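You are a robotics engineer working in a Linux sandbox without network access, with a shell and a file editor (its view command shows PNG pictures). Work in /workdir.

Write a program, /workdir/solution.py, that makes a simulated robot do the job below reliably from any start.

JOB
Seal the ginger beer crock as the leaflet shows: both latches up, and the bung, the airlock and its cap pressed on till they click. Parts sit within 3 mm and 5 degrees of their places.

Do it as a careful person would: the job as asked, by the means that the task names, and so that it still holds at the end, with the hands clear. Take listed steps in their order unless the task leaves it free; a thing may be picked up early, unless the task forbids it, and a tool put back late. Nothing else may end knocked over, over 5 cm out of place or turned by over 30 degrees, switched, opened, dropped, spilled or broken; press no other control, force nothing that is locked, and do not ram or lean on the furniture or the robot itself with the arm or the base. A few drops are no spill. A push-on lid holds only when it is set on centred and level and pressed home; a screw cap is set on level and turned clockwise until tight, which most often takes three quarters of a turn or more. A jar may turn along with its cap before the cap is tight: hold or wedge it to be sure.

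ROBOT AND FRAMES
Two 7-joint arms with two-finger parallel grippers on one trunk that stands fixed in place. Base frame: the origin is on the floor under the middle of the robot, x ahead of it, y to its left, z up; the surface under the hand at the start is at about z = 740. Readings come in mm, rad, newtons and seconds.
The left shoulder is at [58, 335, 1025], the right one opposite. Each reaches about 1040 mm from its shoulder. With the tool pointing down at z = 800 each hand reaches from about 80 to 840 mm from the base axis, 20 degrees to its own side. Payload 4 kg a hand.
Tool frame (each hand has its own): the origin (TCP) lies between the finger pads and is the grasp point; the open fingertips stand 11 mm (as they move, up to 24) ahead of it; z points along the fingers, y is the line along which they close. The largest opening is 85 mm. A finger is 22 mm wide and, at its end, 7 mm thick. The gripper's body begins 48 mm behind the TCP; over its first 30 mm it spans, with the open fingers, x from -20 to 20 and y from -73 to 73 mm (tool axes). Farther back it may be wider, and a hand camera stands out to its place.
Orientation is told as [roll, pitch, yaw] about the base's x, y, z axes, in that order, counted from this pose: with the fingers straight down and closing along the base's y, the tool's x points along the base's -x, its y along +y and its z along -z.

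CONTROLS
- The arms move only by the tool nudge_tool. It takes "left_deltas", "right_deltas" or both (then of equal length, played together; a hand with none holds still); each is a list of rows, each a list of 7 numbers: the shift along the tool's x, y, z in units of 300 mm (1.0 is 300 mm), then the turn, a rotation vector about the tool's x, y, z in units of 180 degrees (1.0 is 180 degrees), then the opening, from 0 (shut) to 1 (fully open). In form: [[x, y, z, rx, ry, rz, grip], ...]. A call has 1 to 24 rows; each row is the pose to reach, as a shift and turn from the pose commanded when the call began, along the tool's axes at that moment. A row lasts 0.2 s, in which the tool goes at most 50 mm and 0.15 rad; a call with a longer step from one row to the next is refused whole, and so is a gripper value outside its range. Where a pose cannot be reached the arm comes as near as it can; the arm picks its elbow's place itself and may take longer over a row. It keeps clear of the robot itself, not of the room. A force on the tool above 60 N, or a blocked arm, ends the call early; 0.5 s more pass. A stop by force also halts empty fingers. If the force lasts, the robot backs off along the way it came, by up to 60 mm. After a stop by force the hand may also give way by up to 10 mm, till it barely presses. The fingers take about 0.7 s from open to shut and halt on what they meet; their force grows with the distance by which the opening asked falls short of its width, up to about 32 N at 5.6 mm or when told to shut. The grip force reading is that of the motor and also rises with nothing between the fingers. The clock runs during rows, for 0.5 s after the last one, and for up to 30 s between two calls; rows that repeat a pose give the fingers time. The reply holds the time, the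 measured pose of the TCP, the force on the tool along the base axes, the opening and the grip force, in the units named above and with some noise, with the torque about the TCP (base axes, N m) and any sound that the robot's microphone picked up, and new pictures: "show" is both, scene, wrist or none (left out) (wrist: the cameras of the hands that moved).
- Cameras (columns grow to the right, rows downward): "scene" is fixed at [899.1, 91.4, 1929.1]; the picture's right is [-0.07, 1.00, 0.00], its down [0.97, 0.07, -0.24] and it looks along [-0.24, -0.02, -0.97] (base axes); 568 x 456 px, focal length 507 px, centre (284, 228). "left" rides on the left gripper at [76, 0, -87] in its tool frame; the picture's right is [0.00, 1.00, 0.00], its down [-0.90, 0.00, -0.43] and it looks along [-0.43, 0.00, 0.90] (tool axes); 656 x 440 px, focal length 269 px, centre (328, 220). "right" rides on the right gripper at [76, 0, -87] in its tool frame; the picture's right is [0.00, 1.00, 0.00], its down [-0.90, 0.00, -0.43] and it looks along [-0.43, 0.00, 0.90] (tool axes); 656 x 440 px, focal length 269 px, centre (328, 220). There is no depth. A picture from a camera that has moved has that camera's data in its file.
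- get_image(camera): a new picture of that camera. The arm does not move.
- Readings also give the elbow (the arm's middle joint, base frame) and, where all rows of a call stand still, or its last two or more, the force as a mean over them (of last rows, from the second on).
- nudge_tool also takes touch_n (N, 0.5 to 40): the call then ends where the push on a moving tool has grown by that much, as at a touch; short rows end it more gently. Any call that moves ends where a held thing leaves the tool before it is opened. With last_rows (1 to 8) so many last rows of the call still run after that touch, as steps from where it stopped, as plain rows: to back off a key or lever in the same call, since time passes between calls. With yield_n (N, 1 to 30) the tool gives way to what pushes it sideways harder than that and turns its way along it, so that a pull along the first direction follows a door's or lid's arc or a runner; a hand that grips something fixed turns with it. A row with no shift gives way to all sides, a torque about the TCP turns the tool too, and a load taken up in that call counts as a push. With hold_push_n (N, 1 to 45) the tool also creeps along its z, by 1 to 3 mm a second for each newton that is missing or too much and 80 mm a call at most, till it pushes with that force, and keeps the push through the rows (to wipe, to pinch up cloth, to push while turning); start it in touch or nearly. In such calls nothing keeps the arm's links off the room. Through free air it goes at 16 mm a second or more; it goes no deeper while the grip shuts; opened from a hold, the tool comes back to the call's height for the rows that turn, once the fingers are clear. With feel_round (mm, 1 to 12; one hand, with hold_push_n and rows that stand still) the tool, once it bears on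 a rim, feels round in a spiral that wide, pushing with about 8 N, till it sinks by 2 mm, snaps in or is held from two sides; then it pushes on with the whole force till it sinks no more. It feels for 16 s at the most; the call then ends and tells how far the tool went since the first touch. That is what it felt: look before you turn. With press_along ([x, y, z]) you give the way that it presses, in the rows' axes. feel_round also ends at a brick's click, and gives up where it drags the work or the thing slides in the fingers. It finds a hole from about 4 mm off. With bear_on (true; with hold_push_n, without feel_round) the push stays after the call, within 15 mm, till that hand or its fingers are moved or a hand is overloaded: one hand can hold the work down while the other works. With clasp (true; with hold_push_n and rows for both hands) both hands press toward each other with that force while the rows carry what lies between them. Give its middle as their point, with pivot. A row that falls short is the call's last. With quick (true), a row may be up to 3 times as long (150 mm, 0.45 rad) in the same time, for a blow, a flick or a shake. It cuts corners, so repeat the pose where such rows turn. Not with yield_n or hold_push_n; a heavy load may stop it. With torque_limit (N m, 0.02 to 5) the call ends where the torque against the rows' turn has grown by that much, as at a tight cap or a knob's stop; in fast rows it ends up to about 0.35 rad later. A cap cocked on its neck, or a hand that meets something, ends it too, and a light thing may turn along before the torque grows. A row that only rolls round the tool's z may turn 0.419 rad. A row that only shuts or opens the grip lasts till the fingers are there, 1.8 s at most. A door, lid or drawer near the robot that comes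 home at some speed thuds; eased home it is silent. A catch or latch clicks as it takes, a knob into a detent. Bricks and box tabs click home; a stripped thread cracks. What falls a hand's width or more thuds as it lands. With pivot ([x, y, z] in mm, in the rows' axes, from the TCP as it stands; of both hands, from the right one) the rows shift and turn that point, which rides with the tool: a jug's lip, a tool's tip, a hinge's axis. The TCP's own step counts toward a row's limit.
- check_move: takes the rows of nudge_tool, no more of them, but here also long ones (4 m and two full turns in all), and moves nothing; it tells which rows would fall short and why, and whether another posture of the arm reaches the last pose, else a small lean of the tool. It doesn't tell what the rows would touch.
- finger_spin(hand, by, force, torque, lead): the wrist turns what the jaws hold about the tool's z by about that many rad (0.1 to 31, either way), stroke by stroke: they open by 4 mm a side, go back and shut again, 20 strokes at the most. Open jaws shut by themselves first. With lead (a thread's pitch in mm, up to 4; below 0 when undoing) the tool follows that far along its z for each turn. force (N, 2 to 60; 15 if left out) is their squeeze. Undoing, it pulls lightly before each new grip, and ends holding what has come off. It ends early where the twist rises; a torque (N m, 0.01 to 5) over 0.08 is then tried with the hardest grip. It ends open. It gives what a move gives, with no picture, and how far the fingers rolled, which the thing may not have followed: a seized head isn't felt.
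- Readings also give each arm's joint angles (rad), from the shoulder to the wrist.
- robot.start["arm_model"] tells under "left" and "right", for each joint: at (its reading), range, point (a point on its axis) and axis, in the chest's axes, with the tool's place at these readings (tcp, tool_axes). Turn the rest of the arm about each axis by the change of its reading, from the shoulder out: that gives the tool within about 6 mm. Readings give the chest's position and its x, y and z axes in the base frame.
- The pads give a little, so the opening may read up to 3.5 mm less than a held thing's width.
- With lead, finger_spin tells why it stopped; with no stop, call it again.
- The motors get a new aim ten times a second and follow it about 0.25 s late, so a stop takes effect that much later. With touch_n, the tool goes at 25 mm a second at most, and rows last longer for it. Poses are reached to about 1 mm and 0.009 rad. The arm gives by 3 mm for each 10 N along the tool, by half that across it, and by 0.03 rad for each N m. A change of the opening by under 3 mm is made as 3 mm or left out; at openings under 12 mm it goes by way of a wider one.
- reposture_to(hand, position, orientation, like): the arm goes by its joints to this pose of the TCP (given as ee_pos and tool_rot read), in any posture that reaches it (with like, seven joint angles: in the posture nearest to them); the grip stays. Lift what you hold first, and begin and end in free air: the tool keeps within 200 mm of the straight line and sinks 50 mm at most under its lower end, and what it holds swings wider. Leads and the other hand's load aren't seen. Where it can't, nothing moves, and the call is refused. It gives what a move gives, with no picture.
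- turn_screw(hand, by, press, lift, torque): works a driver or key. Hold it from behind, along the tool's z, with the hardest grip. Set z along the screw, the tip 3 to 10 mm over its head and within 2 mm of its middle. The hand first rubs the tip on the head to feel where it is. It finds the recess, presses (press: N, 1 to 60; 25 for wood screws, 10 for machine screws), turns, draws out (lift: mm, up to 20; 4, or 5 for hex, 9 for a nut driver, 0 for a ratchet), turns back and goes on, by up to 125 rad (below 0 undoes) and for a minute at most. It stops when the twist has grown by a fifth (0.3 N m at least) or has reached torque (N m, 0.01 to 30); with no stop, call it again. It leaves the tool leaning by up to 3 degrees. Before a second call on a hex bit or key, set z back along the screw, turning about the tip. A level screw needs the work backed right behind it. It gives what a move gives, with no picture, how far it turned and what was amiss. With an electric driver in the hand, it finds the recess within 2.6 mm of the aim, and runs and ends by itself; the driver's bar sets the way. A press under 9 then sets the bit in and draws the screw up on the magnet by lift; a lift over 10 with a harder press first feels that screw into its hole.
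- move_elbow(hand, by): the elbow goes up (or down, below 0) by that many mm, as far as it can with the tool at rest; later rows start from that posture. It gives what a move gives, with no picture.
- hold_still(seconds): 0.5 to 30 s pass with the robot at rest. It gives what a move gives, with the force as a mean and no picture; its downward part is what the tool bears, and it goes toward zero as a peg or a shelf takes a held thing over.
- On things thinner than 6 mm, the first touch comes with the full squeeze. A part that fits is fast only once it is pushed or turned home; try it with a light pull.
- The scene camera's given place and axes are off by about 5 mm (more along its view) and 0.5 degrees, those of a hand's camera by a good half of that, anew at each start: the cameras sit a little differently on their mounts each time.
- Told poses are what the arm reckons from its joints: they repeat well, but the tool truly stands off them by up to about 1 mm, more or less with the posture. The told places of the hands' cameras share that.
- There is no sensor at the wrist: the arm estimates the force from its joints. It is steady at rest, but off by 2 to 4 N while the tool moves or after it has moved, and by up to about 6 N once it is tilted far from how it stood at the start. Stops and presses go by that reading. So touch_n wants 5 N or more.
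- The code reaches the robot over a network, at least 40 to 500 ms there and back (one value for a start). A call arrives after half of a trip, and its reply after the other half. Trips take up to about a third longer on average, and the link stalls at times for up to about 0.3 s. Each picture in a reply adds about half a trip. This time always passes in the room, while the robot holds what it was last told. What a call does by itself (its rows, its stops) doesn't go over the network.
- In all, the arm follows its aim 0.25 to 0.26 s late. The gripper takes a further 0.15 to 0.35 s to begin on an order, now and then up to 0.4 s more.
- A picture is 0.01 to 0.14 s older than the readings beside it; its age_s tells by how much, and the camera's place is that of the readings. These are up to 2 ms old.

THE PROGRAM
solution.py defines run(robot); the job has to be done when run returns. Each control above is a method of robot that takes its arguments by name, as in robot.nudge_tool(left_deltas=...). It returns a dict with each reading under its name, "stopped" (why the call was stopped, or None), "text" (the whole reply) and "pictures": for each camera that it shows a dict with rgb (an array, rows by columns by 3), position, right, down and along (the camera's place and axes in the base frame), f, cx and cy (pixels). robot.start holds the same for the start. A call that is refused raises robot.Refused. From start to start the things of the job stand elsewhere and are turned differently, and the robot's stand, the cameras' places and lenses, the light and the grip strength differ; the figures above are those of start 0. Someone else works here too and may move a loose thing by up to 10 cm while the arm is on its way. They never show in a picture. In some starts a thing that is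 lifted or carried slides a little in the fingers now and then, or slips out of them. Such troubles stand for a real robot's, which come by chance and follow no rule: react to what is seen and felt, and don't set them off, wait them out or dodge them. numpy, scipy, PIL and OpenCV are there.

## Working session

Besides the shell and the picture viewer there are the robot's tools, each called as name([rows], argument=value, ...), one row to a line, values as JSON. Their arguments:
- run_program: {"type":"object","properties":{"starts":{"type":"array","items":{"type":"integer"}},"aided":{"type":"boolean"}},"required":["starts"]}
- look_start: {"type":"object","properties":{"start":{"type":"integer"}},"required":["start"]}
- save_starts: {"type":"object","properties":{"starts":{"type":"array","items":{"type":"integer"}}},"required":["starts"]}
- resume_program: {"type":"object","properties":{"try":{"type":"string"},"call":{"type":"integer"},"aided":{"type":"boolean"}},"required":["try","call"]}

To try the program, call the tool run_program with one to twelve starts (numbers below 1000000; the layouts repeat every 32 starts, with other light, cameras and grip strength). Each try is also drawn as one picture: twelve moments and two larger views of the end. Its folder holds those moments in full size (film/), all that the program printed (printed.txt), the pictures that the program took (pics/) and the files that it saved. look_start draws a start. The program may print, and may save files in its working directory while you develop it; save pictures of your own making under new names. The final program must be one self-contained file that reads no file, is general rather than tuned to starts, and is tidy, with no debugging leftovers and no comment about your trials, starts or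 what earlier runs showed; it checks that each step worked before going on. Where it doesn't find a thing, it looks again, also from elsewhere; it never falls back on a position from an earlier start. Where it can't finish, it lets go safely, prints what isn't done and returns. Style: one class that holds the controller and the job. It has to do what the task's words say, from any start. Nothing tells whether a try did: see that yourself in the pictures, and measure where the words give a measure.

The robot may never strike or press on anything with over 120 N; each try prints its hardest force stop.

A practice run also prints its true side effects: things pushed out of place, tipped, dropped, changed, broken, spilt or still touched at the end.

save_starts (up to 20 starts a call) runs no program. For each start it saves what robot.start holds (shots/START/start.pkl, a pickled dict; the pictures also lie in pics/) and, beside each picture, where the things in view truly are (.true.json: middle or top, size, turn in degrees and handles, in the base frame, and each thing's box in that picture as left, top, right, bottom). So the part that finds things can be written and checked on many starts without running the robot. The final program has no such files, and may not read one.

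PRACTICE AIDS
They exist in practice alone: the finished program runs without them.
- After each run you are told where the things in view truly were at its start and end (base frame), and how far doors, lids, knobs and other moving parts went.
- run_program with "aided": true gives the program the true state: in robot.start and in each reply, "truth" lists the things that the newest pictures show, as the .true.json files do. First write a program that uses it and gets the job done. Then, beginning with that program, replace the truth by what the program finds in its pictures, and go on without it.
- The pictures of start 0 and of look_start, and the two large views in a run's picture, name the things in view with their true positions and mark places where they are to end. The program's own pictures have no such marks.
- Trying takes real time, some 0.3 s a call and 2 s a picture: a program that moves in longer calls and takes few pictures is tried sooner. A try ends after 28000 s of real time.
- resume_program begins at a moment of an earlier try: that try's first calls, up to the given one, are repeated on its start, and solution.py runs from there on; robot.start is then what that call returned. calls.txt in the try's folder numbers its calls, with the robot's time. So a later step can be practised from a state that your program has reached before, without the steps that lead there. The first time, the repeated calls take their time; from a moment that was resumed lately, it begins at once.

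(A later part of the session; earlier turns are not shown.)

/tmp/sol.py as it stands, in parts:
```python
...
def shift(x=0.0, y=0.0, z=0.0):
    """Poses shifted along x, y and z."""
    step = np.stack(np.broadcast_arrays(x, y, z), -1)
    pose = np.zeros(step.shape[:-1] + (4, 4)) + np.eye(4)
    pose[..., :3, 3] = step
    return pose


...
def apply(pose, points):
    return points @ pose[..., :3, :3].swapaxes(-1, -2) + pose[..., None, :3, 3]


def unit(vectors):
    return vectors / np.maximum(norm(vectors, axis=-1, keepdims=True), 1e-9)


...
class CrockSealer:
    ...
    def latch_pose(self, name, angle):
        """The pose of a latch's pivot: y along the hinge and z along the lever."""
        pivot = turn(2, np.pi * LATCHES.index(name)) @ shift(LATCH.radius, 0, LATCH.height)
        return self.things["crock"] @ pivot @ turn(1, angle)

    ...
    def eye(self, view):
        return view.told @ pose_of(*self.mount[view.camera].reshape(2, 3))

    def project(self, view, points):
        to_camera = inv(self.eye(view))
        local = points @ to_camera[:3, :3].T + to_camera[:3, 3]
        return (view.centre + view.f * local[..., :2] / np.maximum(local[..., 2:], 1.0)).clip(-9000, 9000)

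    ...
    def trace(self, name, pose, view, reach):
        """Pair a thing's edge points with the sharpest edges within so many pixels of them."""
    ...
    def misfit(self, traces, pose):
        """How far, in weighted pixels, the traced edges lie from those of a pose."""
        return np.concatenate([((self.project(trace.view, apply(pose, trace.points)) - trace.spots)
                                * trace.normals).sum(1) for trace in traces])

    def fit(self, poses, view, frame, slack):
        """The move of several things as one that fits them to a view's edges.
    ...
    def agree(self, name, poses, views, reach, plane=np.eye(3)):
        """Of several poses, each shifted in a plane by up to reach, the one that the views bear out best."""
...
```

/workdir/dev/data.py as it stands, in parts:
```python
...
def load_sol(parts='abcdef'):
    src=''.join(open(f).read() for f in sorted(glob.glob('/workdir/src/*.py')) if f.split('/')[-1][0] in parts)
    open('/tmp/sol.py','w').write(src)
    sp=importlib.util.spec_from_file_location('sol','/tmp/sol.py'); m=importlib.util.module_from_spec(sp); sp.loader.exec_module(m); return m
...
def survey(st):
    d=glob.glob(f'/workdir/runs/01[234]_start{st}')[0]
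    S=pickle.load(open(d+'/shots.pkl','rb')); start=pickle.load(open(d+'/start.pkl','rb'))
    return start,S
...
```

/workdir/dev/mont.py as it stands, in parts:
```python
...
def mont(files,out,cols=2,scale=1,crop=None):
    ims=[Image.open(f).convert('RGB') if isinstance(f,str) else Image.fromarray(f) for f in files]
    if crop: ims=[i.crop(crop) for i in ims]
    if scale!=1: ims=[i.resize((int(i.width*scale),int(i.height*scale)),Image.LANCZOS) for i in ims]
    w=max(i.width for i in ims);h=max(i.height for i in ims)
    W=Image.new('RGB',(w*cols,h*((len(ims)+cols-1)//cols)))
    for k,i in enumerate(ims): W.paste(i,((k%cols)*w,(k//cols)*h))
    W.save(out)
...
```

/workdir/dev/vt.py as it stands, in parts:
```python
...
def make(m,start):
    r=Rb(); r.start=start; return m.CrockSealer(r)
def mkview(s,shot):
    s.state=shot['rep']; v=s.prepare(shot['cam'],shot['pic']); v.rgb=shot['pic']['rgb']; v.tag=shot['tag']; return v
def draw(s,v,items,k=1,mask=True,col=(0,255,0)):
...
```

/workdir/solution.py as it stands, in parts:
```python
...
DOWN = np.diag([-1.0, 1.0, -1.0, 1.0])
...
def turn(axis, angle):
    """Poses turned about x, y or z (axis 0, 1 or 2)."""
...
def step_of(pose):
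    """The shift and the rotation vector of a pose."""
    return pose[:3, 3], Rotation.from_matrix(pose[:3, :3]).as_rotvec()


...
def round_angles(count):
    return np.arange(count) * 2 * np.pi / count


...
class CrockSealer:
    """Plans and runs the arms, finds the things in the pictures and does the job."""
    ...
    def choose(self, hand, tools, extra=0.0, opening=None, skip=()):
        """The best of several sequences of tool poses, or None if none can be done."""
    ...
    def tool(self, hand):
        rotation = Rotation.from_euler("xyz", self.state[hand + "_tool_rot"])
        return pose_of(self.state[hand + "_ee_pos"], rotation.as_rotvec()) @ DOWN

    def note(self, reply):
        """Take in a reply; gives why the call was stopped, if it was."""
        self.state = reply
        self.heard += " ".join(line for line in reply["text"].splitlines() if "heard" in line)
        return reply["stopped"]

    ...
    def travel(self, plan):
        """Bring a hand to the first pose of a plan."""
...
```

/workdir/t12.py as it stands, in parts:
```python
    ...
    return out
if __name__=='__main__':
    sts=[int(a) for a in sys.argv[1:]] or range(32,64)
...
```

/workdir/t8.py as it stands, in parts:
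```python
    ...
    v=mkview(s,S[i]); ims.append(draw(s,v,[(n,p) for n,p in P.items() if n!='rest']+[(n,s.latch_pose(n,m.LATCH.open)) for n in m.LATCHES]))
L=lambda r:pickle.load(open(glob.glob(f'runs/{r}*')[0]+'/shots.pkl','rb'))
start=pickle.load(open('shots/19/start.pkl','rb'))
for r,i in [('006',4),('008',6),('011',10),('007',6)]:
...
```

run_program(starts=[19,6,10,2], aided=true)

```text
start 19: the program ran to its end; ended at 266 s after 161 calls; force stops 0; side effects: none; picture: runs/015_start19/film.png
truly, at the start (base frame, mm): stoneware crock middle [536.0, -15.0, 799.0], turned 134.0 degrees; sealing ring middle [592.0, -474.0, 756.0], turned -90.0 degrees; crock lid middle [618.0, 286.0, 757.0], turned -51.0 degrees; airlock float middle [582.0, -228.0, 787.0], turned -93.0 degrees; rubber bung middle [532.0, -226.0, 783.0], turned -93.0 degrees; airlock middle [716.0, -119.0, 757.0], turned -68.0 degrees; airlock cap middle [627.0, -230.0, 776.0], turned -93.0 degrees; right crock latch middle [451.0, 76.0, 821.0], turned to 100.0 degrees (shut 0.0, open 100.0); left crock latch middle [622.0, -105.0, 821.0], turned to 100.0 degrees (shut 0.0, open 100.0); wooden parts block middle [607.0, -229.0, 754.0], turned -93.0 degrees
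truly, at the end (base frame, mm): stoneware crock middle [536.0, -15.0, 799.0], turned 134.0 degrees; sealing ring middle [592.0, -455.0, 755.0], turned -100.0 degrees; crock lid middle [618.0, 286.0, 757.0], turned -51.0 degrees; airlock float middle [582.0, -228.0, 787.0], turned -93.0 degrees; rubber bung middle [532.0, -226.0, 783.0], turned -93.0 degrees; airlock middle [716.0, -119.0, 757.0], turned -68.0 degrees; airlock cap middle [627.0, -230.0, 776.0], turned -93.0 degrees; wooden cross rest middle [591.0, -473.0, 746.0], turned -92.0 degrees; wooden parts block middle [607.0, -229.0, 754.0], turned -93.0 degrees; left crock latch middle [622.0, -105.0, 821.0], turned to 100.0 degrees (shut 0.0, open 100.0); right crock latch middle [451.0, 76.0, 821.0], turned to 100.0 degrees (shut 0.0, open 100.0)
truly, parts that move: right crock latch turns from 0 (shut) to 100 (open) degrees: 100 at the start, 100 to 100 on the way, 100 at the end; left crock latch turns from 0 (shut) to 100 (open) degrees: 100 at the start, 100 to 100 on the way, 100 at the end
ring: the fingers missed the ring
ring: the fingers missed the ring
ring: the fingers missed the ring
ring: the fingers missed the ring
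ring: the fingers missed the ring
ring: the fingers missed the ring
ring: the fingers missed the ring
Traceback (most recent call last):
  File "solution.py", line 1415, in run
    try: s.run()
         ~~~~~^^
  File "solution.py", line 1342, in run
    self.do(step)
    ~~~~~~~^^^^^^
  File "solution.py", line 1412, in do
    s.say('=====',step,f'cpu {_time.process_time():.0f}'); return super().do(step)
                                                                  ~~~~~~~~~~^^^^^^
  File "solution.py", line 1338, in do
    raise RuntimeError(f"the {step} couldn't be done")
RuntimeError: the ring couldn't be done
t 265.6 calls 161 pics 44 seated 0

start 6: the program ran to its end; ended at 278 s after 164 calls; force stops 0; side effects: none; picture: runs/015_start6/film.png
truly, at the start (base frame, mm): stoneware crock middle [589.0, 12.0, 799.0], turned 55.0 degrees; sealing ring middle [741.0, -394.0, 756.0], turned -101.0 degrees; crock lid middle [680.0, 353.0, 757.0], turned -46.0 degrees; airlock float middle [749.0, -198.0, 787.0], turned -106.0 degrees; rubber bung middle [701.0, -184.0, 783.0], turned -106.0 degrees; airlock middle [583.0, -198.0, 757.0], turned -49.0 degrees; airlock cap middle [792.0, -211.0, 776.0], turned -106.0 degrees; left crock latch middle [517.0, -90.0, 821.0], turned to 100.0 degrees (shut 0.0, open 100.0); right crock latch middle [661.0, 114.0, 821.0], turned to 100.0 degrees (shut 0.0, open 100.0)
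truly, at the end (base frame, mm): stoneware crock middle [589.0, 12.0, 799.0], turned 55.0 degrees; sealing ring middle [728.0, -369.0, 755.0], turned -116.0 degrees; crock lid middle [680.0, 353.0, 757.0], turned -46.0 degrees; airlock float middle [749.0, -198.0, 787.0], turned -106.0 degrees; rubber bung middle [701.0, -184.0, 783.0], turned -106.0 degrees; airlock middle [583.0, -198.0, 757.0], turned -49.0 degrees; airlock cap middle [792.0, -211.0, 776.0], turned -106.0 degrees; wooden cross rest middle [745.0, -376.0, 746.0], turned -102.0 degrees; wooden parts block middle [773.0, -205.0, 754.0], turned -106.0 degrees; left crock latch middle [517.0, -90.0, 821.0], turned to 100.0 degrees (shut 0.0, open 100.0); right crock latch middle [661.0, 114.0, 821.0], turned to 100.0 degrees (shut 0.0, open 100.0); leaflet middle [948.0, 84.0, 873.0], turned -93.0 degrees
truly, parts that move: left crock latch turns from 0 (shut) to 100 (open) degrees: 100 at the start, 100 to 100 on the way, 100 at the end; right crock latch turns from 0 (shut) to 100 (open) degrees: 100 at the start, 100 to 100 on the way, 100 at the end
ring: the fingers missed the ring
ring: the fingers missed the ring
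ring: the fingers missed the ring
ring: the fingers missed the ring
ring: the fingers missed the ring
ring: the fingers missed the ring
ring: the fingers missed the ring
Traceback (most recent call last):
  File "solution.py", line 1415, in run
    try: s.run()
         ~~~~~^^
  File "solution.py", line 1342, in run
    self.do(step)
    ~~~~~~~^^^^^^
  File "solution.py", line 1412, in do
    s.say('=====',step,f'cpu {_time.process_time():.0f}'); return super().do(step)
                                                                  ~~~~~~~~~~^^^^^^
  File "solution.py", line 1338, in do
    raise RuntimeError(f"the {step} couldn't be done")
RuntimeError: the ring couldn't be done
t 277.8 calls 164 pics 44 seated 0

start 10: the program ran to its end; ended at 380 s after 198 calls; force stops 0; side effects: none; picture: runs/015_start10/film.png
truly, at the start (base frame, mm): stoneware crock middle [598.0, -37.0, 799.0], turned -16.0 degrees; sealing ring middle [558.0, -514.0, 756.0], turned -117.0 degrees; crock lid middle [592.0, 270.0, 757.0], turned -138.0 degrees; airlock float middle [628.0, -269.0, 787.0], turned -128.0 degrees; rubber bung middle [589.0, -239.0, 783.0], turned -128.0 degrees; airlock middle [707.0, -331.0, 783.0], turned -128.0 degrees; airlock cap middle [664.0, -297.0, 776.0], turned -128.0 degrees; left crock latch middle [478.0, -4.0, 821.0], turned to 100.0 degrees (shut 0.0, open 100.0); wooden parts block middle [648.0, -285.0, 754.0], turned -128.0 degrees; wooden cross rest middle [558.0, -514.0, 746.0], turned -117.0 degrees; right crock latch middle [718.0, -71.0, 821.0], turned to 100.0 degrees (shut 0.0, open 100.0)
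truly, at the end (base frame, mm): stoneware crock middle [598.0, -37.0, 799.0], turned -16.0 degrees; sealing ring middle [598.0, -37.0, 848.0], turned -64.0 degrees; crock lid middle [597.0, -37.0, 869.0], turned 161.0 degrees; airlock float middle [628.0, -269.0, 787.0], turned -128.0 degrees; rubber bung middle [589.0, -239.0, 783.0], turned -128.0 degrees; airlock middle [707.0, -331.0, 783.0], turned -128.0 degrees; airlock cap middle [664.0, -297.0, 776.0], turned -128.0 degrees; right crock latch middle [718.0, -71.0, 821.0], turned to 100.0 degrees (shut 0.0, open 100.0); leaflet middle [881.0, -45.0, 873.0], turned -88.0 degrees; left crock latch middle [478.0, -4.0, 821.0], turned to 100.0 degrees (shut 0.0, open 100.0); wooden parts block middle [648.0, -285.0, 754.0], turned -128.0 degrees
truly, parts that move: left crock latch turns from 0 (shut) to 100 (open) degrees: 100 at the start, 100 to 100 on the way, 100 at the end; right crock latch turns from 0 (shut) to 100 (open) degrees: 100 at the start, 100 to 100 on the way, 100 at the end
first latch: the lid isn't where it was
first latch: the lid isn't where it was
first latch: the lid isn't where it was
first latch: the lid isn't where it was
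first latch: the lid isn't where it was
first latch: the lid isn't where it was
first latch: the lid isn't where it was
Traceback (most recent call last):
  File "solution.py", line 1415, in run
    try: s.run()
         ~~~~~^^
  File "solution.py", line 1342, in run
    self.do(step)
    ~~~~~~~^^^^^^
  File "solution.py", line 1412, in do
    s.say('=====',step,f'cpu {_time.process_time():.0f}'); return super().do(step)
                                                                  ~~~~~~~~~~^^^^^^
  File "solution.py", line 1338, in do
    raise RuntimeError(f"the {step} couldn't be done")
RuntimeError: the first latch couldn't be done
t 379.6 calls 198 pics 62 seated 2

start 2: the program ran to its end; ended at 256 s after 139 calls; force stops 0; side effects: none; picture: runs/015_start2/film.png
truly, at the start (base frame, mm): stoneware crock middle [599.0, 51.0, 799.0], turned 33.0 degrees; sealing ring middle [761.0, -387.0, 756.0], turned -96.0 degrees; crock lid middle [619.0, 324.0, 757.0], turned -152.0 degrees; airlock float middle [630.0, -140.0, 787.0], turned -93.0 degrees; rubber bung middle [580.0, -137.0, 783.0], turned -93.0 degrees; airlock middle [816.0, -2.0, 757.0], turned 39.0 degrees; airlock cap middle [675.0, -143.0, 776.0], turned -93.0 degrees; left crock latch middle [494.0, -17.0, 821.0], turned to 100.0 degrees (shut 0.0, open 100.0); right crock latch middle [704.0, 118.0, 821.0], turned to 100.0 degrees (shut 0.0, open 100.0); wooden parts block middle [655.0, -141.0, 754.0], turned -93.0 degrees
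truly, at the end (base frame, mm): stoneware crock middle [599.0, 51.0, 799.0], turned 33.0 degrees; sealing ring middle [761.0, -387.0, 756.0], turned -96.0 degrees; crock lid middle [619.0, 324.0, 757.0], turned -152.0 degrees; airlock float middle [630.0, -140.0, 787.0], turned -93.0 degrees; rubber bung middle [580.0, -137.0, 783.0], turned -93.0 degrees; airlock middle [816.0, -2.0, 757.0], turned 39.0 degrees; airlock cap middle [675.0, -143.0, 776.0], turned -93.0 degrees; left crock latch middle [494.0, -17.0, 821.0], turned to 100.0 degrees (shut 0.0, open 100.0); right crock latch middle [704.0, 118.0, 821.0], turned to 100.0 degrees (shut 0.0, open 100.0); wooden parts block middle [655.0, -141.0, 754.0], turned -93.0 degrees; leaflet middle [994.0, 22.0, 873.0], turned -90.0 degrees
truly, parts that move: left crock latch turns from 0 (shut) to 100 (open) degrees: 100 at the start, 100 to 100 on the way, 100 at the end; right crock latch turns from 0 (shut) to 100 (open) degrees: 100 at the start, 100 to 100 on the way, 100 at the end
ring: the crock isn't where it was
ring: the views of the crock don't agree
ring: the crock isn't where it was
ring: the crock isn't where it was
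ring: the crock isn't where it was
ring: the crock isn't where it was
ring: the crock isn't where it was
Traceback (most recent call last):
  File "solution.py", line 1415, in run
    try: s.run()
         ~~~~~^^
  File "solution.py", line 1342, in run
    self.do(step)
    ~~~~~~~^^^^^^
  File "solution.py", line 1412, in do
    s.say('=====',step,f'cpu {_time.process_time():.0f}'); return super().do(step)
                                                                  ~~~~~~~~~~^^^^^^
  File "solution.py", line 1338, in do
    raise RuntimeError(f"the {step} couldn't be done")
RuntimeError: the ring couldn't be done
t 256.0 calls 139 pics 56 seated 0
```

```bash
cd /workdir; head -32 runs/015_start19/log.txt; echo; grep -v take_in runs/015_start10/log.txt | head -60; echo;  grep -v take_in runs/015_start2/log.txt | head -22
```

```text
[0 t0] ===== ring cpu 0
[0 t0] recover NoneType: None
[9 t24] take_in leaflet 0.81 793 -12 740 
[9 t24] take_in crock 0.79 537 -17 740 err 0.9 -2.1 -0.1 tilt 0.0/0
[9 t24] take_in lid 0.85 619 283 740 err 0.8 -2.8 0.0 tilt 0.0/0
[9 t24] take_in ring 0.78 592 -479 752 err 0.4 -5.1 0.0 tilt 0.0/0
[9 t24] take_in block 0.65 608 -234 740 
[9 t24] take_in cap 0.65 627 -233 769 err -0.4 -3.5 0.5 tilt 0.0/0
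[9 t24] take_in float 0.72 582 -230 769 err 0.4 -2.1 0.5 tilt 0.0/0
[9 t24] take_in bung 0.69 533 -229 769 err 0.5 -2.6 0.0 tilt 0.0/0
[9 t24] take_in airlock 0.60 705 -89 758 err 1.4 -4.0 0.5 tilt 90.0/90
[12 t38] #6 locate ['crock'] 0.76 534.7 -13.0 740.0 err -1.3 2.0 -0.1 tilt 0.0/0
[14 t40] #7 locate ['crock'] 0.80 536.6 -12.8 740.0 err 0.6 2.2 -0.1 tilt 0.0/0
[16 t42] #8 locate ['crock'] 0.79 538.1 -13.8 740.0 err 2.1 1.2 -0.1 tilt 0.0/0
[18 t43] #9 locate ['crock'] 0.85 537.8 -13.7 740.0 err 1.8 1.3 -0.1 tilt 0.0/0
[20 t45] #10 locate ['crock'] 0.79 536.1 -12.3 740.0 err 0.1 2.7 -0.1 tilt 0.0/0
[22 t48] #11 locate ['crock'] 0.81 535.0 -13.4 740.0 err -1.0 1.6 -0.1 tilt 0.0/0
[22 t48] calibrate right 1.4 -1.1 -0.0 0.00 0.01 0.19 err 0.1 0.4 -0.1 tilt 0.0/0
[22 t48] pick ring right cost 10.2 lean 12 open 29.5
[25 t55] #12 locate ['ring'] 0.83 591.4 -474.1 752.0 err -0.6 -0.1 0.0 tilt 0.0/0
[29 t58] #13 locate ['ring'] 0.88 591.3 -473.6 752.0 err -0.7 0.4 0.0 tilt 0.0/0
[31 t61]    nudge r {'touch_n': 12} [642.2, -418.4, 781.3] F [-2, 1, 1] w 29.2  
[32 t61]    nudge r {'touch_n': 12} [642.7, -417.3, 781.4] F [-2, 0, 0] w 29.2  
[33 t62]    nudge r {'touch_n': 12} [641.7, -417.4, 781.2] F [-1, 0, 0] w 29.2  
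[34 t64]    nudge r  [641.5, -417.4, 781.0] F [0, 1, 0] w 0.0  stopped in row 2 (right hand): the held thing left the tool; the commanded pose is now the
[35 t65] recover NoneType: None
[44 t79] take_in leaflet 0.79 792 -11 740 
[44 t79] take_in crock 0.78 538 -19 740 err 2.2 -3.8 -0.1 tilt 0.0/0
[44 t79] take_in lid 0.80 621 281 740 err 3.2 -5.3 0.0 tilt 0.0/0
[44 t79] take_in ring 0.71 592 -460 752 err 0.0 -5.4 1.0 tilt 0.0/8
[44 t79] take_in block 0.64 609 -234 740 
[44 t79] take_in cap 0.65 628 -234 769 err 1.5 -4.3 0.5 tilt 0.0/0

[0 t0] ===== ring cpu 1
[0 t0] recover NoneType: None
[12 t41] #6 locate ['crock'] 0.70 599.8 -39.7 740.0 err 1.8 -2.7 -0.1 tilt 0.0/0
[14 t44] #7 locate ['crock'] 0.68 599.2 -39.6 740.0 err 1.2 -2.6 -0.1 tilt 0.0/0
[16 t47] #8 locate ['crock'] 0.64 598.3 -38.2 740.0 err 0.3 -1.2 -0.1 tilt 0.0/0
[18 t49] #9 locate ['crock'] 0.49 598.5 -39.8 740.0 err 0.5 -2.8 -0.1 tilt 0.0/0
[20 t52] #10 locate ['crock'] 0.55 598.5 -38.6 740.0 err 0.5 -1.6 -0.1 tilt 0.0/0
[22 t55] #11 locate ['crock'] 0.63 599.7 -39.1 740.0 err 1.7 -2.1 -0.1 tilt 0.0/0
[22 t55] calibrate right -1.1 0.3 -1.6 -0.10 -0.09 0.23 err 1.4 -1.1 -0.1 tilt 0.0/0
[22 t55] pick ring right cost 10.2 lean 12 open 29.5
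[25 t64] #12 locate ['ring'] 0.80 558.8 -514.8 752.0 err 0.8 -0.8 0.0 tilt 0.0/0
[29 t68] #13 locate ['ring'] 0.81 558.9 -514.5 752.0 err 0.9 -0.5 0.0 tilt 0.0/0
[31 t72]    nudge r {'touch_n': 12} [610.6, -458.4, 781.8] F [0, -1, 0] w 29.3  
[32 t73]    nudge r {'touch_n': 12} [609.0, -458.5, 781.1] F [1, 0, -1] w 29.3  
[33 t74]    nudge r {'touch_n': 12} [610.4, -458.3, 780.5] F [1, -1, -2] w 29.3  
[37 t79] #14 hold ring 0.20 0.76 d -6.7 -0.8 -2.2 w 6.5 err -0.5 -1.3 -0.6 tilt 4.5/3
[39 t83] #15 hold ring 0.75 0.75 d 0.0 -0.0 -0.1 w 6.5 err 1.0 -0.5 0.1 tilt 1.5/1
[39 t83] #15 locate ['crock'] 0.74 599.4 -38.5 740.0 err 1.4 -1.5 -0.1 tilt 0.0/0
[44 t88] #16 hold ring 0.83 0.83 d 0.1 -0.3 0.2 w 6.5 err 1.4 -0.3 -0.5 tilt 0.4/0
[44 t88] #16 locate ['crock'] 0.80 599.3 -38.5 740.0 err 1.3 -1.5 -0.1 tilt 0.0/0
[48 t94]    nudge r {'touch_n': 7} [583.3, 33.9, 886.5] F [2, -1, -1] w 6.5  
[52 t100] #17 confirm ring 0.80 0.84 err 1.3 -1.5 0.0 tilt 0.0/0
[52 t100] ===== lid cpu 15
[56 t107] #18 locate ['crock'] 0.69 597.6 -36.2 740.0 err -0.4 0.8 -0.1 tilt 0.0/0
[58 t110] #19 locate ['crock'] 0.68 603.5 -36.7 740.0 err 5.5 0.3 -0.1 tilt 0.0/0
[60 t113] #20 locate ['crock'] 0.69 600.3 -40.5 740.0 err 2.3 -3.5 -0.1 tilt 0.0/0
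[62 t115] #21 locate ['crock'] 0.43 599.1 -38.8 740.0 err 1.1 -1.8 -0.1 tilt 0.0/0
[64 t118] #22 locate ['crock'] 0.47 602.8 -41.2 740.0 err 4.8 -4.2 -0.1 tilt 0.0/0
[66 t121] #23 locate ['crock'] 0.45 594.2 -44.2 740.0 err -3.8 -7.2 -0.1 tilt 0.0/0
[66 t121] calibrate left 1.4 1.2 -5.3 0.06 0.48 0.13 err -0.7 -1.4 -0.1 tilt 0.0/0
[66 t121] pick lid left cost 2.6 lean 0 open 64
[69 t129] #24 locate ['lid'] 0.86 591.7 268.7 740.0 err -0.3 -1.3 0.0 tilt 0.0/0
[73 t133] #25 locate ['lid'] 0.88 592.0 269.1 740.0 err 0.0 -0.9 0.0 tilt 0.0/0
[75 t137]    nudge l {'touch_n': 12} [592.5, 269.2, 776.3] F [0, 1, 1] w 64.4  
[76 t138]    nudge l {'touch_n': 12} [591.5, 268.9, 775.2] F [0, 2, 2] w 64.4  
[77 t139]    nudge l {'touch_n': 12} [591.6, 269.4, 776.0] F [0, 1, 0] w 64.4  
[81 t145] #26 hold lid 0.86 0.86 d -0.5 0.0 0.7 w 42.0 err -0.5 -0.0 -0.7 tilt 0.2/0
[84 t149] #27 hold lid 0.74 0.73 d 1.0 0.1 -0.8 w 42.0 err -0.3 -1.1 -0.1 tilt 0.2/0
[84 t149] #27 locate ['crock'] 0.69 596.8 -37.9 740.0 err -1.2 -0.9 -0.1 tilt 0.0/0
[88 t154] #28 hold lid 0.83 0.82 d 0.3 -0.1 0.2 w 42.0 err -0.1 -1.1 -0.4 tilt 0.5/0
[90 t158]    nudge l {'touch_n': 7} [596.9, -37.1, 888.3] F [-2, 1, 0] w 42.0  stopped in row 7 (left hand): the force on the tool changed by as much as was asked; the c
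[94 t164] #29 confirm lid 0.82 0.86 err -0.2 -0.9 0.0 tilt 0.0/0
[94 t164] ===== first latch cpu 20
[98 t175] #30 locate ['lid'] 0.67 598.8 -38.0 852.0 err 1.8 -1.0 0.0 tilt 0.0/0
[102 t179] #31 locate ['lid'] 0.00 598.8 -38.0 852.0 err 1.8 -1.0 0.0 tilt 0.0/0
[102 t179] recover NoneType: None
[114 t208] #35 locate ['lid'] 0.66 599.2 -37.7 852.0 err 2.2 -0.7 0.0 tilt 0.0/0
[118 t213] #36 locate ['lid'] 0.00 599.2 -37.7 852.0 err 2.2 -0.7 0.0 tilt 0.0/0
[118 t213] recover NoneType: None
[130 t242] #40 locate ['lid'] 0.64 599.2 -37.8 852.0 err 2.2 -0.8 0.0 tilt 0.0/0
[134 t246] #41 locate ['lid'] 0.00 599.2 -37.8 852.0 err 2.2 -0.8 0.0 tilt 0.0/0
[134 t246] recover NoneType: None
[146 t275] #45 locate ['lid'] 0.68 599.1 -37.9 852.0 err 2.1 -0.9 0.0 tilt 0.0/0
[150 t279] #46 locate ['lid'] 0.00 599.1 -37.9 852.0 err 2.1 -0.9 0.0 tilt 0.0/0
[150 t279] recover NoneType: None
[162 t308] #50 locate ['lid'] 0.65 598.9 -37.7 852.0 err 1.9 -0.7 0.0 tilt 0.0/0
[166 t312] #51 locate ['lid'] 0.00 598.9 -37.7 852.0 err 1.9 -0.7 0.0 tilt 0.0/0
[166 t312] recover NoneType: None
[178 t342] #55 locate ['lid'] 0.65 599.2 -37.8 852.0 err 2.2 -0.8 0.0 tilt 0.0/0
[182 t346] #56 locate ['lid'] 0.00 599.2 -37.8 852.0 err 2.2 -0.8 0.0 tilt 0.0/0

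[0 t0] ===== ring cpu 0
[0 t0] recover NoneType: None
[12 t38] #6 locate ['crock'] 0.47 600.5 45.1 740.0 err 1.5 -5.9 -0.1 tilt 0.0/0
[14 t41] #7 locate ['crock'] 0.45 595.3 52.0 740.0 err -3.7 1.0 -0.1 tilt 0.0/0
[16 t43] #8 locate ['crock'] 0.47 600.4 49.6 740.0 err 1.4 -1.4 -0.1 tilt 0.0/0
[18 t45] #9 locate ['crock'] 0.34 600.4 49.6 740.0 err 1.4 -1.4 -0.1 tilt 0.0/0
[18 t45] calibrate right 0.0 0.0 0.0 0.00 0.00 0.00 err 1.4 -1.4 -0.1 tilt 0.0/0
[18 t45] recover NoneType: None
[31 t73] #13 locate ['crock'] 0.48 596.5 44.6 740.0 err -2.5 -6.4 -0.1 tilt 0.0/0
[33 t76] #14 locate ['crock'] 0.43 600.4 52.6 740.0 err 1.4 1.6 -0.1 tilt 0.0/0
[35 t78] #15 locate ['crock'] 0.48 597.4 50.1 740.0 err -1.6 -0.9 -0.1 tilt 0.0/0
[37 t80] #16 locate ['crock'] 0.35 598.7 46.5 740.0 err -0.3 -4.5 -0.1 tilt 0.0/0
[39 t82] #17 locate ['crock'] 0.34 591.8 45.1 740.0 err -7.2 -5.9 -0.1 tilt 0.0/0
[41 t84] #18 locate ['crock'] 0.39 597.3 32.1 740.0 err -1.7 -18.9 -0.1 tilt 0.0/0
[41 t84] calibrate right 0.0 0.0 0.0 0.00 0.00 0.00 err -1.7 -18.9 -0.1 tilt 0.0/0
[41 t84] recover NoneType: None
[53 t108] #22 locate ['crock'] 0.47 596.9 44.4 740.0 err -2.1 -6.6 -0.1 tilt 0.0/0
[55 t111] #23 locate ['crock'] 0.45 600.6 52.8 740.0 err 1.6 1.8 -0.1 tilt 0.0/0
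[57 t113] #24 locate ['crock'] 0.47 599.4 48.7 740.0 err 0.4 -2.3 -0.1 tilt 0.0/0
[59 t115] #25 locate ['crock'] 0.32 599.4 48.7 740.0 err 0.4 -2.3 -0.1 tilt 0.0/0
[59 t115] calibrate right 0.0 0.0 0.0 0.00 0.00 0.00 err 0.4 -2.3 -0.1 tilt 0.0/0
[59 t115] recover NoneType: None
```

```bash
cd /workdir; cat > dev/rv.py <<'E'
from dev.vt import *
import copy
m=load_sol()
def load(d):
    d=glob.glob('/workdir/runs/'+d)[0]
    S=pickle.load(open(d+'/shots.pkl','rb')); start=pickle.load(open(d+'/start.pkl','rb'))
    for x in S: x['pic']['rgb']=cv2.imdecode(x['pic']['rgb'],-1)
    return start,S
def at(start,S,i):
    s=make(m,start); vars(s).update(copy.deepcopy(S[i]['snap'])); return s,mkview(s,S[i])
def items(s,v): return list({k:p for k,p in s.things.items() if k!='rest'}.items())+list(v.carried.items())+[(n,s.latch_pose(n,a)) for n,a in s.latches.items()]
def label(im,t): cv2.putText(im,str(t),(5,18),0,.6,(255,255,0),2); return im
if __name__=='__main__':
    I=[]; k=1; raw=False
    for a in sys.argv[1:]:
        if '_' in a: start,S=load(a); continue
        if a=='raw': raw=not raw; continue
        s,v=at(start,S,int(a)); I.append(label(draw(s,v,[] if raw else items(s,v),mask=False),a))
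    mont(I,'m.png',3 if len(I)>4 else 2,.9 if len(I)>4 else 1.2)
E
python3 -m dev.rv 015_start2 6 9 10 015_start10 21 30 31
```

```text
(no output)
```

View /workdir/m.png

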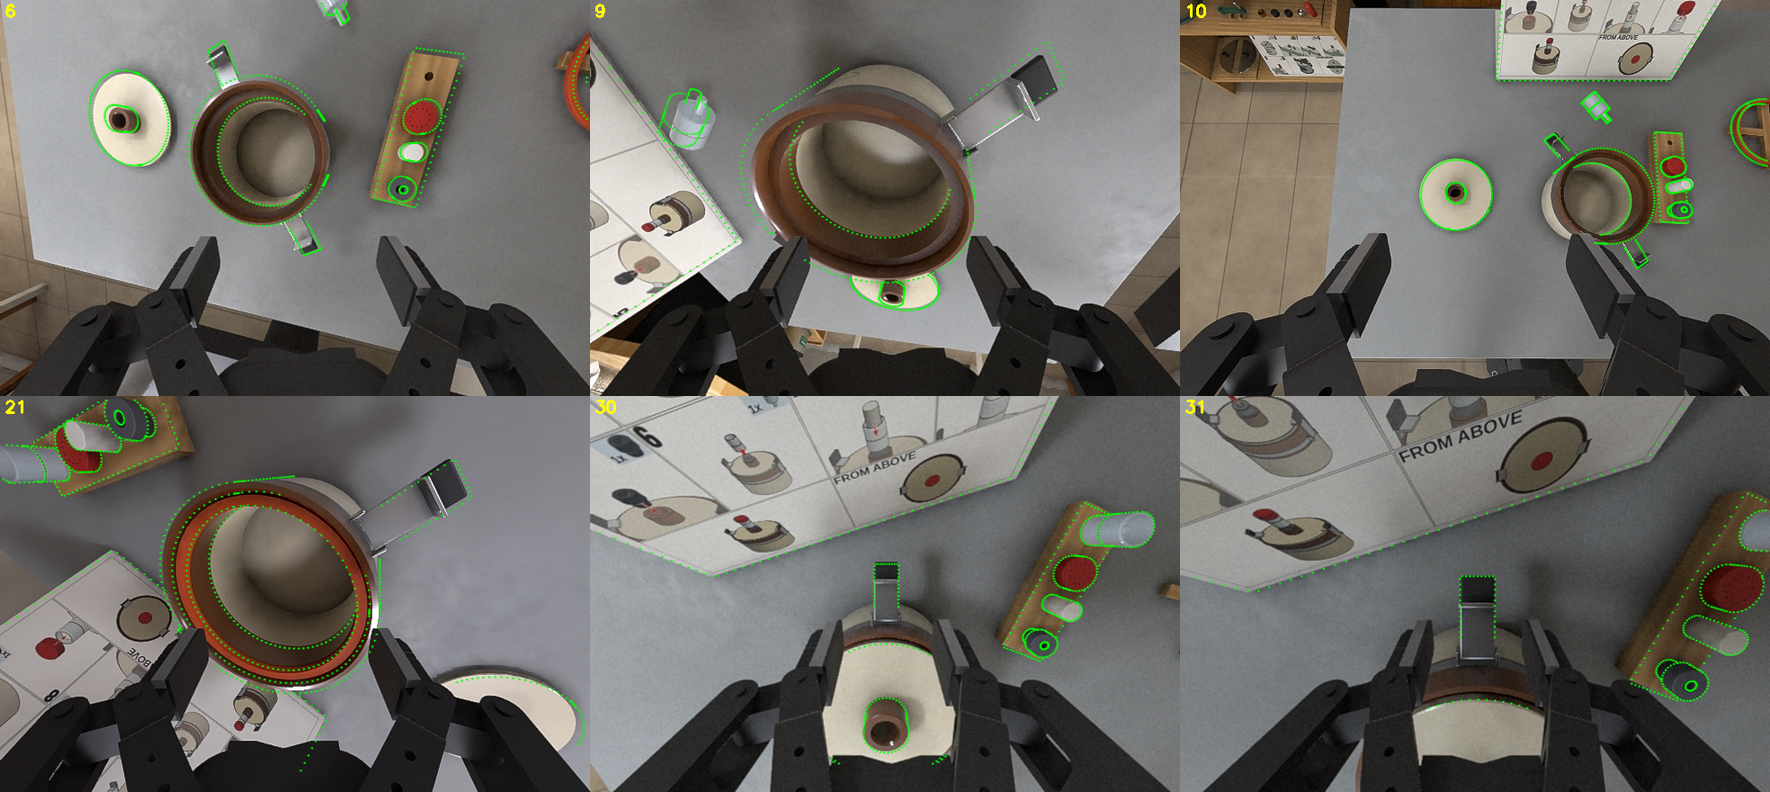

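```bash
cd /workdir; cat > t15.py <<'E'
from dev.rv import *
from scipy.optimize import least_squares
def cal(d,ids,usef):
    start,S=load(d); s,_=at(start,S,ids[0]); hand=S[ids[0]]['cam']; s.mount[hand]=np.zeros(6)
    views=[mkview(s,S[i]) for i in ids]; name='crock'; traces=[]; f0=views[0].f
    for v in views:
        sight=m.unit(s.things[name][:3,3]+110*m.UP-s.eye(v)[:3,3])
        r=s.agree(name,m.shift(*np.outer(sight,np.arange(-14,15,2)))@s.things[name],[v],14)
        p=s.fit({name:r.pose},v,r.pose,(4,4,4,0,0,0))@r.pose
        traces.append(s.trace(name,p,v,2.))
    slack=np.array([2.5,2.5,5,.005,.005,.005,20,20,.6,.01*usef+1e-9]); values=np.zeros(10); pose=s.things[name]
    def res(values):
        s.mount[hand]=(values*slack)[:6]
        for v in views: v.f=f0*(1+values[9]*slack[9])
        return np.append(.5*values,s.misfit(traces,m.shift(*(values*slack)[6:9])@pose))
    for reach in(2,1.5,1.5):
        values=least_squares(res,values,loss='soft_l1',f_scale=.5,max_nfev=15).x; sc=np.sqrt(np.mean(res(values)**2))
        traces=[s.trace(name,m.shift(*(values*slack)[6:9])@pose,v,reach) for v in views]
    x=values*slack; P=m.shift(*x[6:9])@pose
    print(d,hand,usef,'mount',x[:3],np.degrees(x[3:6]),'f %.4f'%x[9],'sc %.2f'%sc,'err',P[:3,3]-np.array(S[ids[0]]['T']['crock']['centre'])+[0,0,59],np.array([s.agree(name,[P],[v],.1).score for v in views]))
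    s.things[name]=P
    return [draw(s,v,[(name,P)],mask=False,k=2)[100:700,250:1050] for v in views[3:5]]
I=[]
for d,ids in(('015_start2',range(13,19)),('015_start10',range(6,12)),('015_start10',range(18,24)),('015_start19',range(6,12)),('015_start6',range(6,12))):
    for u in(1,0): r=cal(d,list(ids),u)
    I+=r
mont(I[:4],'m.png',2,1)
E
OMP_NUM_THREADS=1 python3 t15.py
```

```text
015_start2 right 1 mount [-2.45 -1.08 -9.63] [-0.1   0.18  0.16] f 0.0010 sc 0.36 err [ 1.17 -1.48  0.12] [0.76 0.78 0.72 0.74 0.73 0.81]
015_start2 right 0 mount [-2.47 -1.19 -9.44] [-0.12  0.18  0.16] f 0.0000 sc 0.35 err [ 1.18 -1.49  0.15] [0.76 0.78 0.72 0.74 0.73 0.81]
015_start10 right 1 mount [-1.17  0.23 -1.39] [-0.12 -0.08  0.23] f -0.0012 sc 0.34 err [ 1.34 -1.12  0.05] [0.73 0.71 0.71 0.75 0.78 0.77]
015_start10 right 0 mount [-1.11  0.28 -1.65] [-0.11 -0.1   0.25] f 0.0000 sc 0.34 err [ 1.33 -1.13  0.06] [0.73 0.72 0.71 0.75 0.78 0.76]
015_start10 left 1 mount [ 2.46  1.05 -5.07] [-0.03  0.3   0.12] f -0.0018 sc 0.28 err [-0.72 -1.09 -0.12] [0.81 0.81 0.77 0.79 0.86 0.85]
015_start10 left 0 mount [ 2.5   1.22 -5.44] [0.01 0.29 0.12] f 0.0000 sc 0.28 err [-0.73 -1.1  -0.12] [0.81 0.81 0.77 0.79 0.86 0.85]
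015_start19 right 1 mount [ 1.37 -1.38  0.49] [-0.05  0.02  0.19] f -0.0026 sc 0.32 err [0.14 0.41 0.18] [0.78 0.81 0.79 0.85 0.81 0.83]
015_start19 right 0 mount [ 1.38 -1.13 -0.06] [0.   0.02 0.19] f 0.0000 sc 0.33 err [0.12 0.38 0.17] [0.78 0.81 0.79 0.85 0.8  0.83]
015_start6 right 1 mount [ 1.52 -3.46 -6.59] [ 0.41 -0.76  0.49] f -0.0027 sc 0.42 err [-1.87  0.23  0.02] [0.68 0.74 0.72 0.75 0.75 0.8 ]
015_start6 right 0 mount [ 0.06 -3.96 -6.99] [ 0.27 -0.44  0.06] f 0.0000 sc 0.39 err [-1.57  0.37  0.06] [0.69 0.74 0.73 0.76 0.75 0.81]
```

View /workdir/m.png

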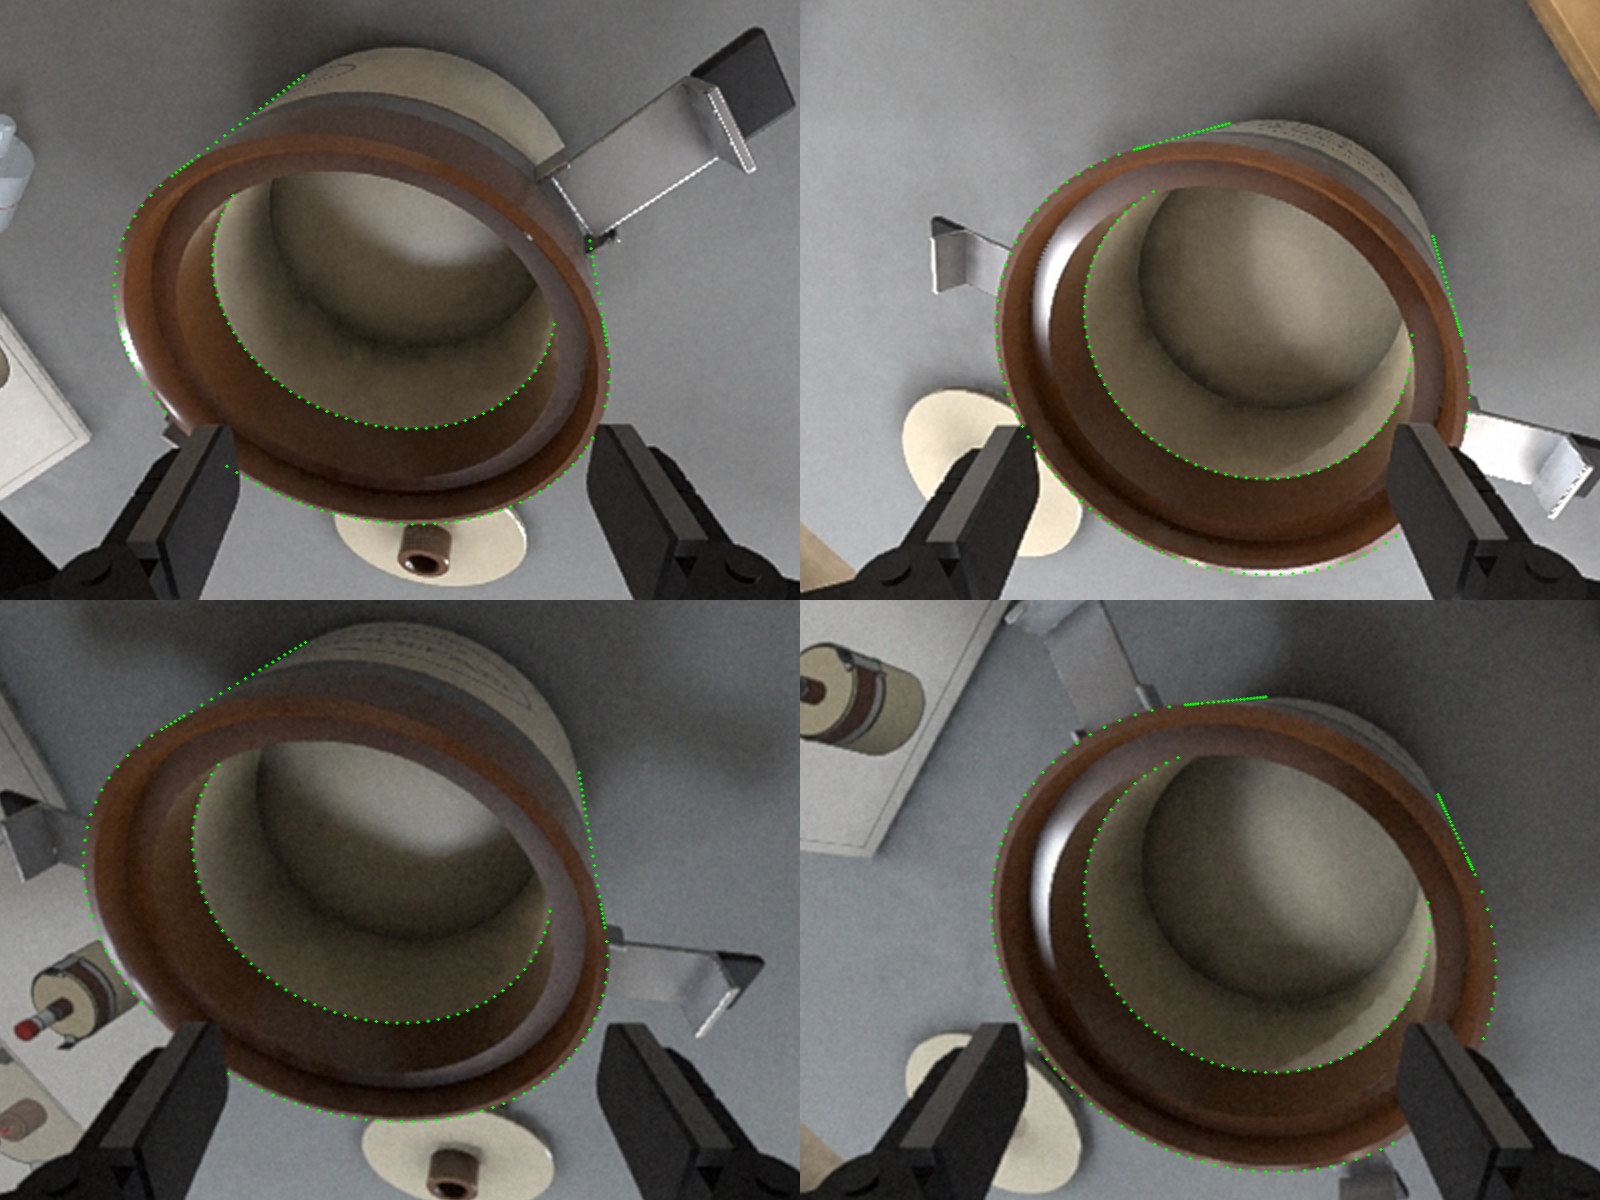

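```bash
cd /workdir; cat src/[abc]*.py > solution.py; cat >> solution.py <<'E'

def run(robot):
    s=CrockSealer(robot); h='right'
    p=s.choose(h,(shift(560,-250,1040)@turn(2,round_angles(8))@DOWN)[:,None]); s.travel(p); cmd=p.tools[0]
    def show(t):
        d,r=step_of(s.tool(h)@inv(cmd)); print(t,np.round(s.tool(h)[:3,3]-cmd[:3,3],1),np.round(r*1000))
    show('repost')
    def go(d,rows=1,**k):
        nonlocal cmd
        l=cmd[:3,:3].T@np.array(d,float)
        s.note(robot.nudge_tool(right_deltas=[[*(l/300*(i+1)/rows).tolist(),0,0,0,1] for i in range(rows)],**k)); cmd=shift(*d)@cmd; show(f'{d} {k}')
    for i in range(3): go((0,0,0))
    s.note(robot.hold_still(seconds=2)); show('still')
    go((0,0,-80),3); go((0,0,0)); s.note(robot.hold_still(seconds=2)); show('still')
    for i in range(4): go((.5,0,0))
    for i in range(3): go((0,-1,0))
    go((0,0,-30),6,touch_n=10); go((0,0,0)); go((0,0,-3),1,touch_n=10);go((0,0,-3),1,touch_n=10); go((60,0,0),3); go((-60,0,0),3); go((0,60,0),3); go((0,-60,0),3)
E
```

```text
(no output)
```

run_program(starts=[19], aided=true)

```text
start 19: the program ran to its end; ended at 27 s after 23 calls; force stops 0; side effects: none; picture: runs/016_start19/film.png
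truly, at the start (base frame, mm): stoneware crock middle [536.0, -15.0, 799.0], turned 134.0 degrees; sealing ring middle [592.0, -474.0, 756.0], turned -90.0 degrees; crock lid middle [618.0, 286.0, 757.0], turned -51.0 degrees; airlock float middle [582.0, -228.0, 787.0], turned -93.0 degrees; rubber bung middle [532.0, -226.0, 783.0], turned -93.0 degrees; airlock middle [716.0, -119.0, 757.0], turned -68.0 degrees; airlock cap middle [627.0, -230.0, 776.0], turned -93.0 degrees; right crock latch middle [451.0, 76.0, 821.0], turned to 100.0 degrees (shut 0.0, open 100.0); left crock latch middle [622.0, -105.0, 821.0], turned to 100.0 degrees (shut 0.0, open 100.0); wooden parts block middle [607.0, -229.0, 754.0], turned -93.0 degrees
truly, at the end (base frame, mm): stoneware crock middle [536.0, -15.0, 799.0], turned 134.0 degrees; sealing ring middle [592.0, -474.0, 756.0], turned -90.0 degrees; crock lid middle [618.0, 286.0, 757.0], turned -51.0 degrees; airlock float middle [582.0, -228.0, 787.0], turned -93.0 degrees; rubber bung middle [532.0, -226.0, 783.0], turned -93.0 degrees; airlock middle [716.0, -119.0, 757.0], turned -68.0 degrees; airlock cap middle [627.0, -230.0, 776.0], turned -93.0 degrees; wooden parts block middle [607.0, -229.0, 754.0], turned -93.0 degrees; left crock latch middle [622.0, -105.0, 821.0], turned to 100.0 degrees (shut 0.0, open 100.0); wooden cross rest middle [592.0, -474.0, 746.0], turned -90.0 degrees; right crock latch middle [451.0, 76.0, 821.0], turned to 100.0 degrees (shut 0.0, open 100.0); leaflet middle [884.0, -5.0, 873.0], turned -89.0 degrees
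truly, parts that move: right crock latch turns from 0 (shut) to 100 (open) degrees: 100 at the start, 100 to 100 on the way, 100 at the end; left crock latch turns from 0 (shut) to 100 (open) degrees: 100 at the start, 100 to 100 on the way, 100 at the end
repost [0.2 0.1 0.2] [ 0.  0. -2.]
(0, 0, 0) {} [0.  0.1 0.3] [ 1. -1. -2.]
(0, 0, 0) {} [0.  0.1 0.4] [ 1. -1. -2.]
(0, 0, 0) {} [0.  0.1 0.3] [ 1. -1. -2.]
still [0.  0.1 0.3] [ 1. -1. -2.]
(0, 0, -80) {} [0.2 0.1 0.1] [ 0.  0. -2.]
(0, 0, 0) {} [-0.2  0.2  0.1] [ 1. -1. -2.]
still [-0.2  0.2  0.1] [ 1. -1. -2.]
(0.5, 0, 0) {} [ 0.1 -0.4  0.2] [ 1. -1. -2.]
(0.5, 0, 0) {} [-0.5 -0.2  0.1] [ 1. -1. -2.]
(0.5, 0, 0) {} [0.7 0.  0.1] [ 1. -1. -2.]
(0.5, 0, 0) {} [0.2 0.  0. ] [ 1. -1. -2.]
(0, -1, 0) {} [ 0.4 -0.7  0. ] [ 1. -1. -2.]
(0, -1, 0) {} [ 0.4  0.5 -0.1] [ 1. -1. -2.]
(0, -1, 0) {} [0.7 0.3 0. ] [ 1. -1. -2.]
(0, 0, -30) {'touch_n': 10} [-0.1 -0.2 -0.8] [ 0.  0. -2.]
(0, 0, 0) {} [ 0.1 -0.3  0. ] [ 1. -1. -2.]
(0, 0, -3) {'touch_n': 10} [ 0.3 -0.1 -0.1] [ 1. -1. -2.]
(0, 0, -3) {'touch_n': 10} [ 0.3 -0.2 -0.5] [ 1. -1. -2.]
(60, 0, 0) {} [-0.1 -0.1 -0.3] [ 1.  1. -2.]
(-60, 0, 0) {} [0.5 0.3 0.5] [ 1. -4. -2.]
(0, 60, 0) {} [ 0.6  0.1 -0.1] [-1. -1. -2.]
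(0, -60, 0) {} [0.2 0.3 0.3] [ 4. -1. -2.]
```

```bash
cd /workdir; python3 - <<'E'
from dev.rv import *
start,S=load('015_start10'); I=[]
T=S[13]['T']; print(T['wooden cross rest'], T['ring'])
for i in (12,13,14,16):
    s,v=at(start,S,i); im=draw(s,v,[(n,p) for n,p in items(s,v) if n=='ring'],mask=False)
    t=T['wooden cross rest']; P=m.shift(*t['centre'][:2],752)@m.turn(2,np.radians(t['yaw']))
    if i<14:
      for k in(0,1):
        c=m.apply(P@m.turn(2,k*np.pi/2),np.array([(-88,-9,0),(88,-9,0),(88,9,0),(-88,9,0)])); cv2.polylines(im,[s.project(v,c).round().astype(np.int32)],True,(0,255,255),1)
    I.append(im)
mont(I,'m.png',2,1.2)
E
```

```text
{'name': 'wooden cross rest', 'centre': [558.0, -514.0, 746.0], 'size': [170.0, 170.0, 12.0], 'yaw': -117.0, 'tilt': 0, 'foot_top_z': [740.0, 752.0]} {'name': 'sealing ring', 'centre': [558.0, -514.0, 756.0], 'size': [159.0, 159.0, 8.0], 'yaw': -117.0, 'tilt': 0, 'foot_top_z': [752.0, 760.0]}
```

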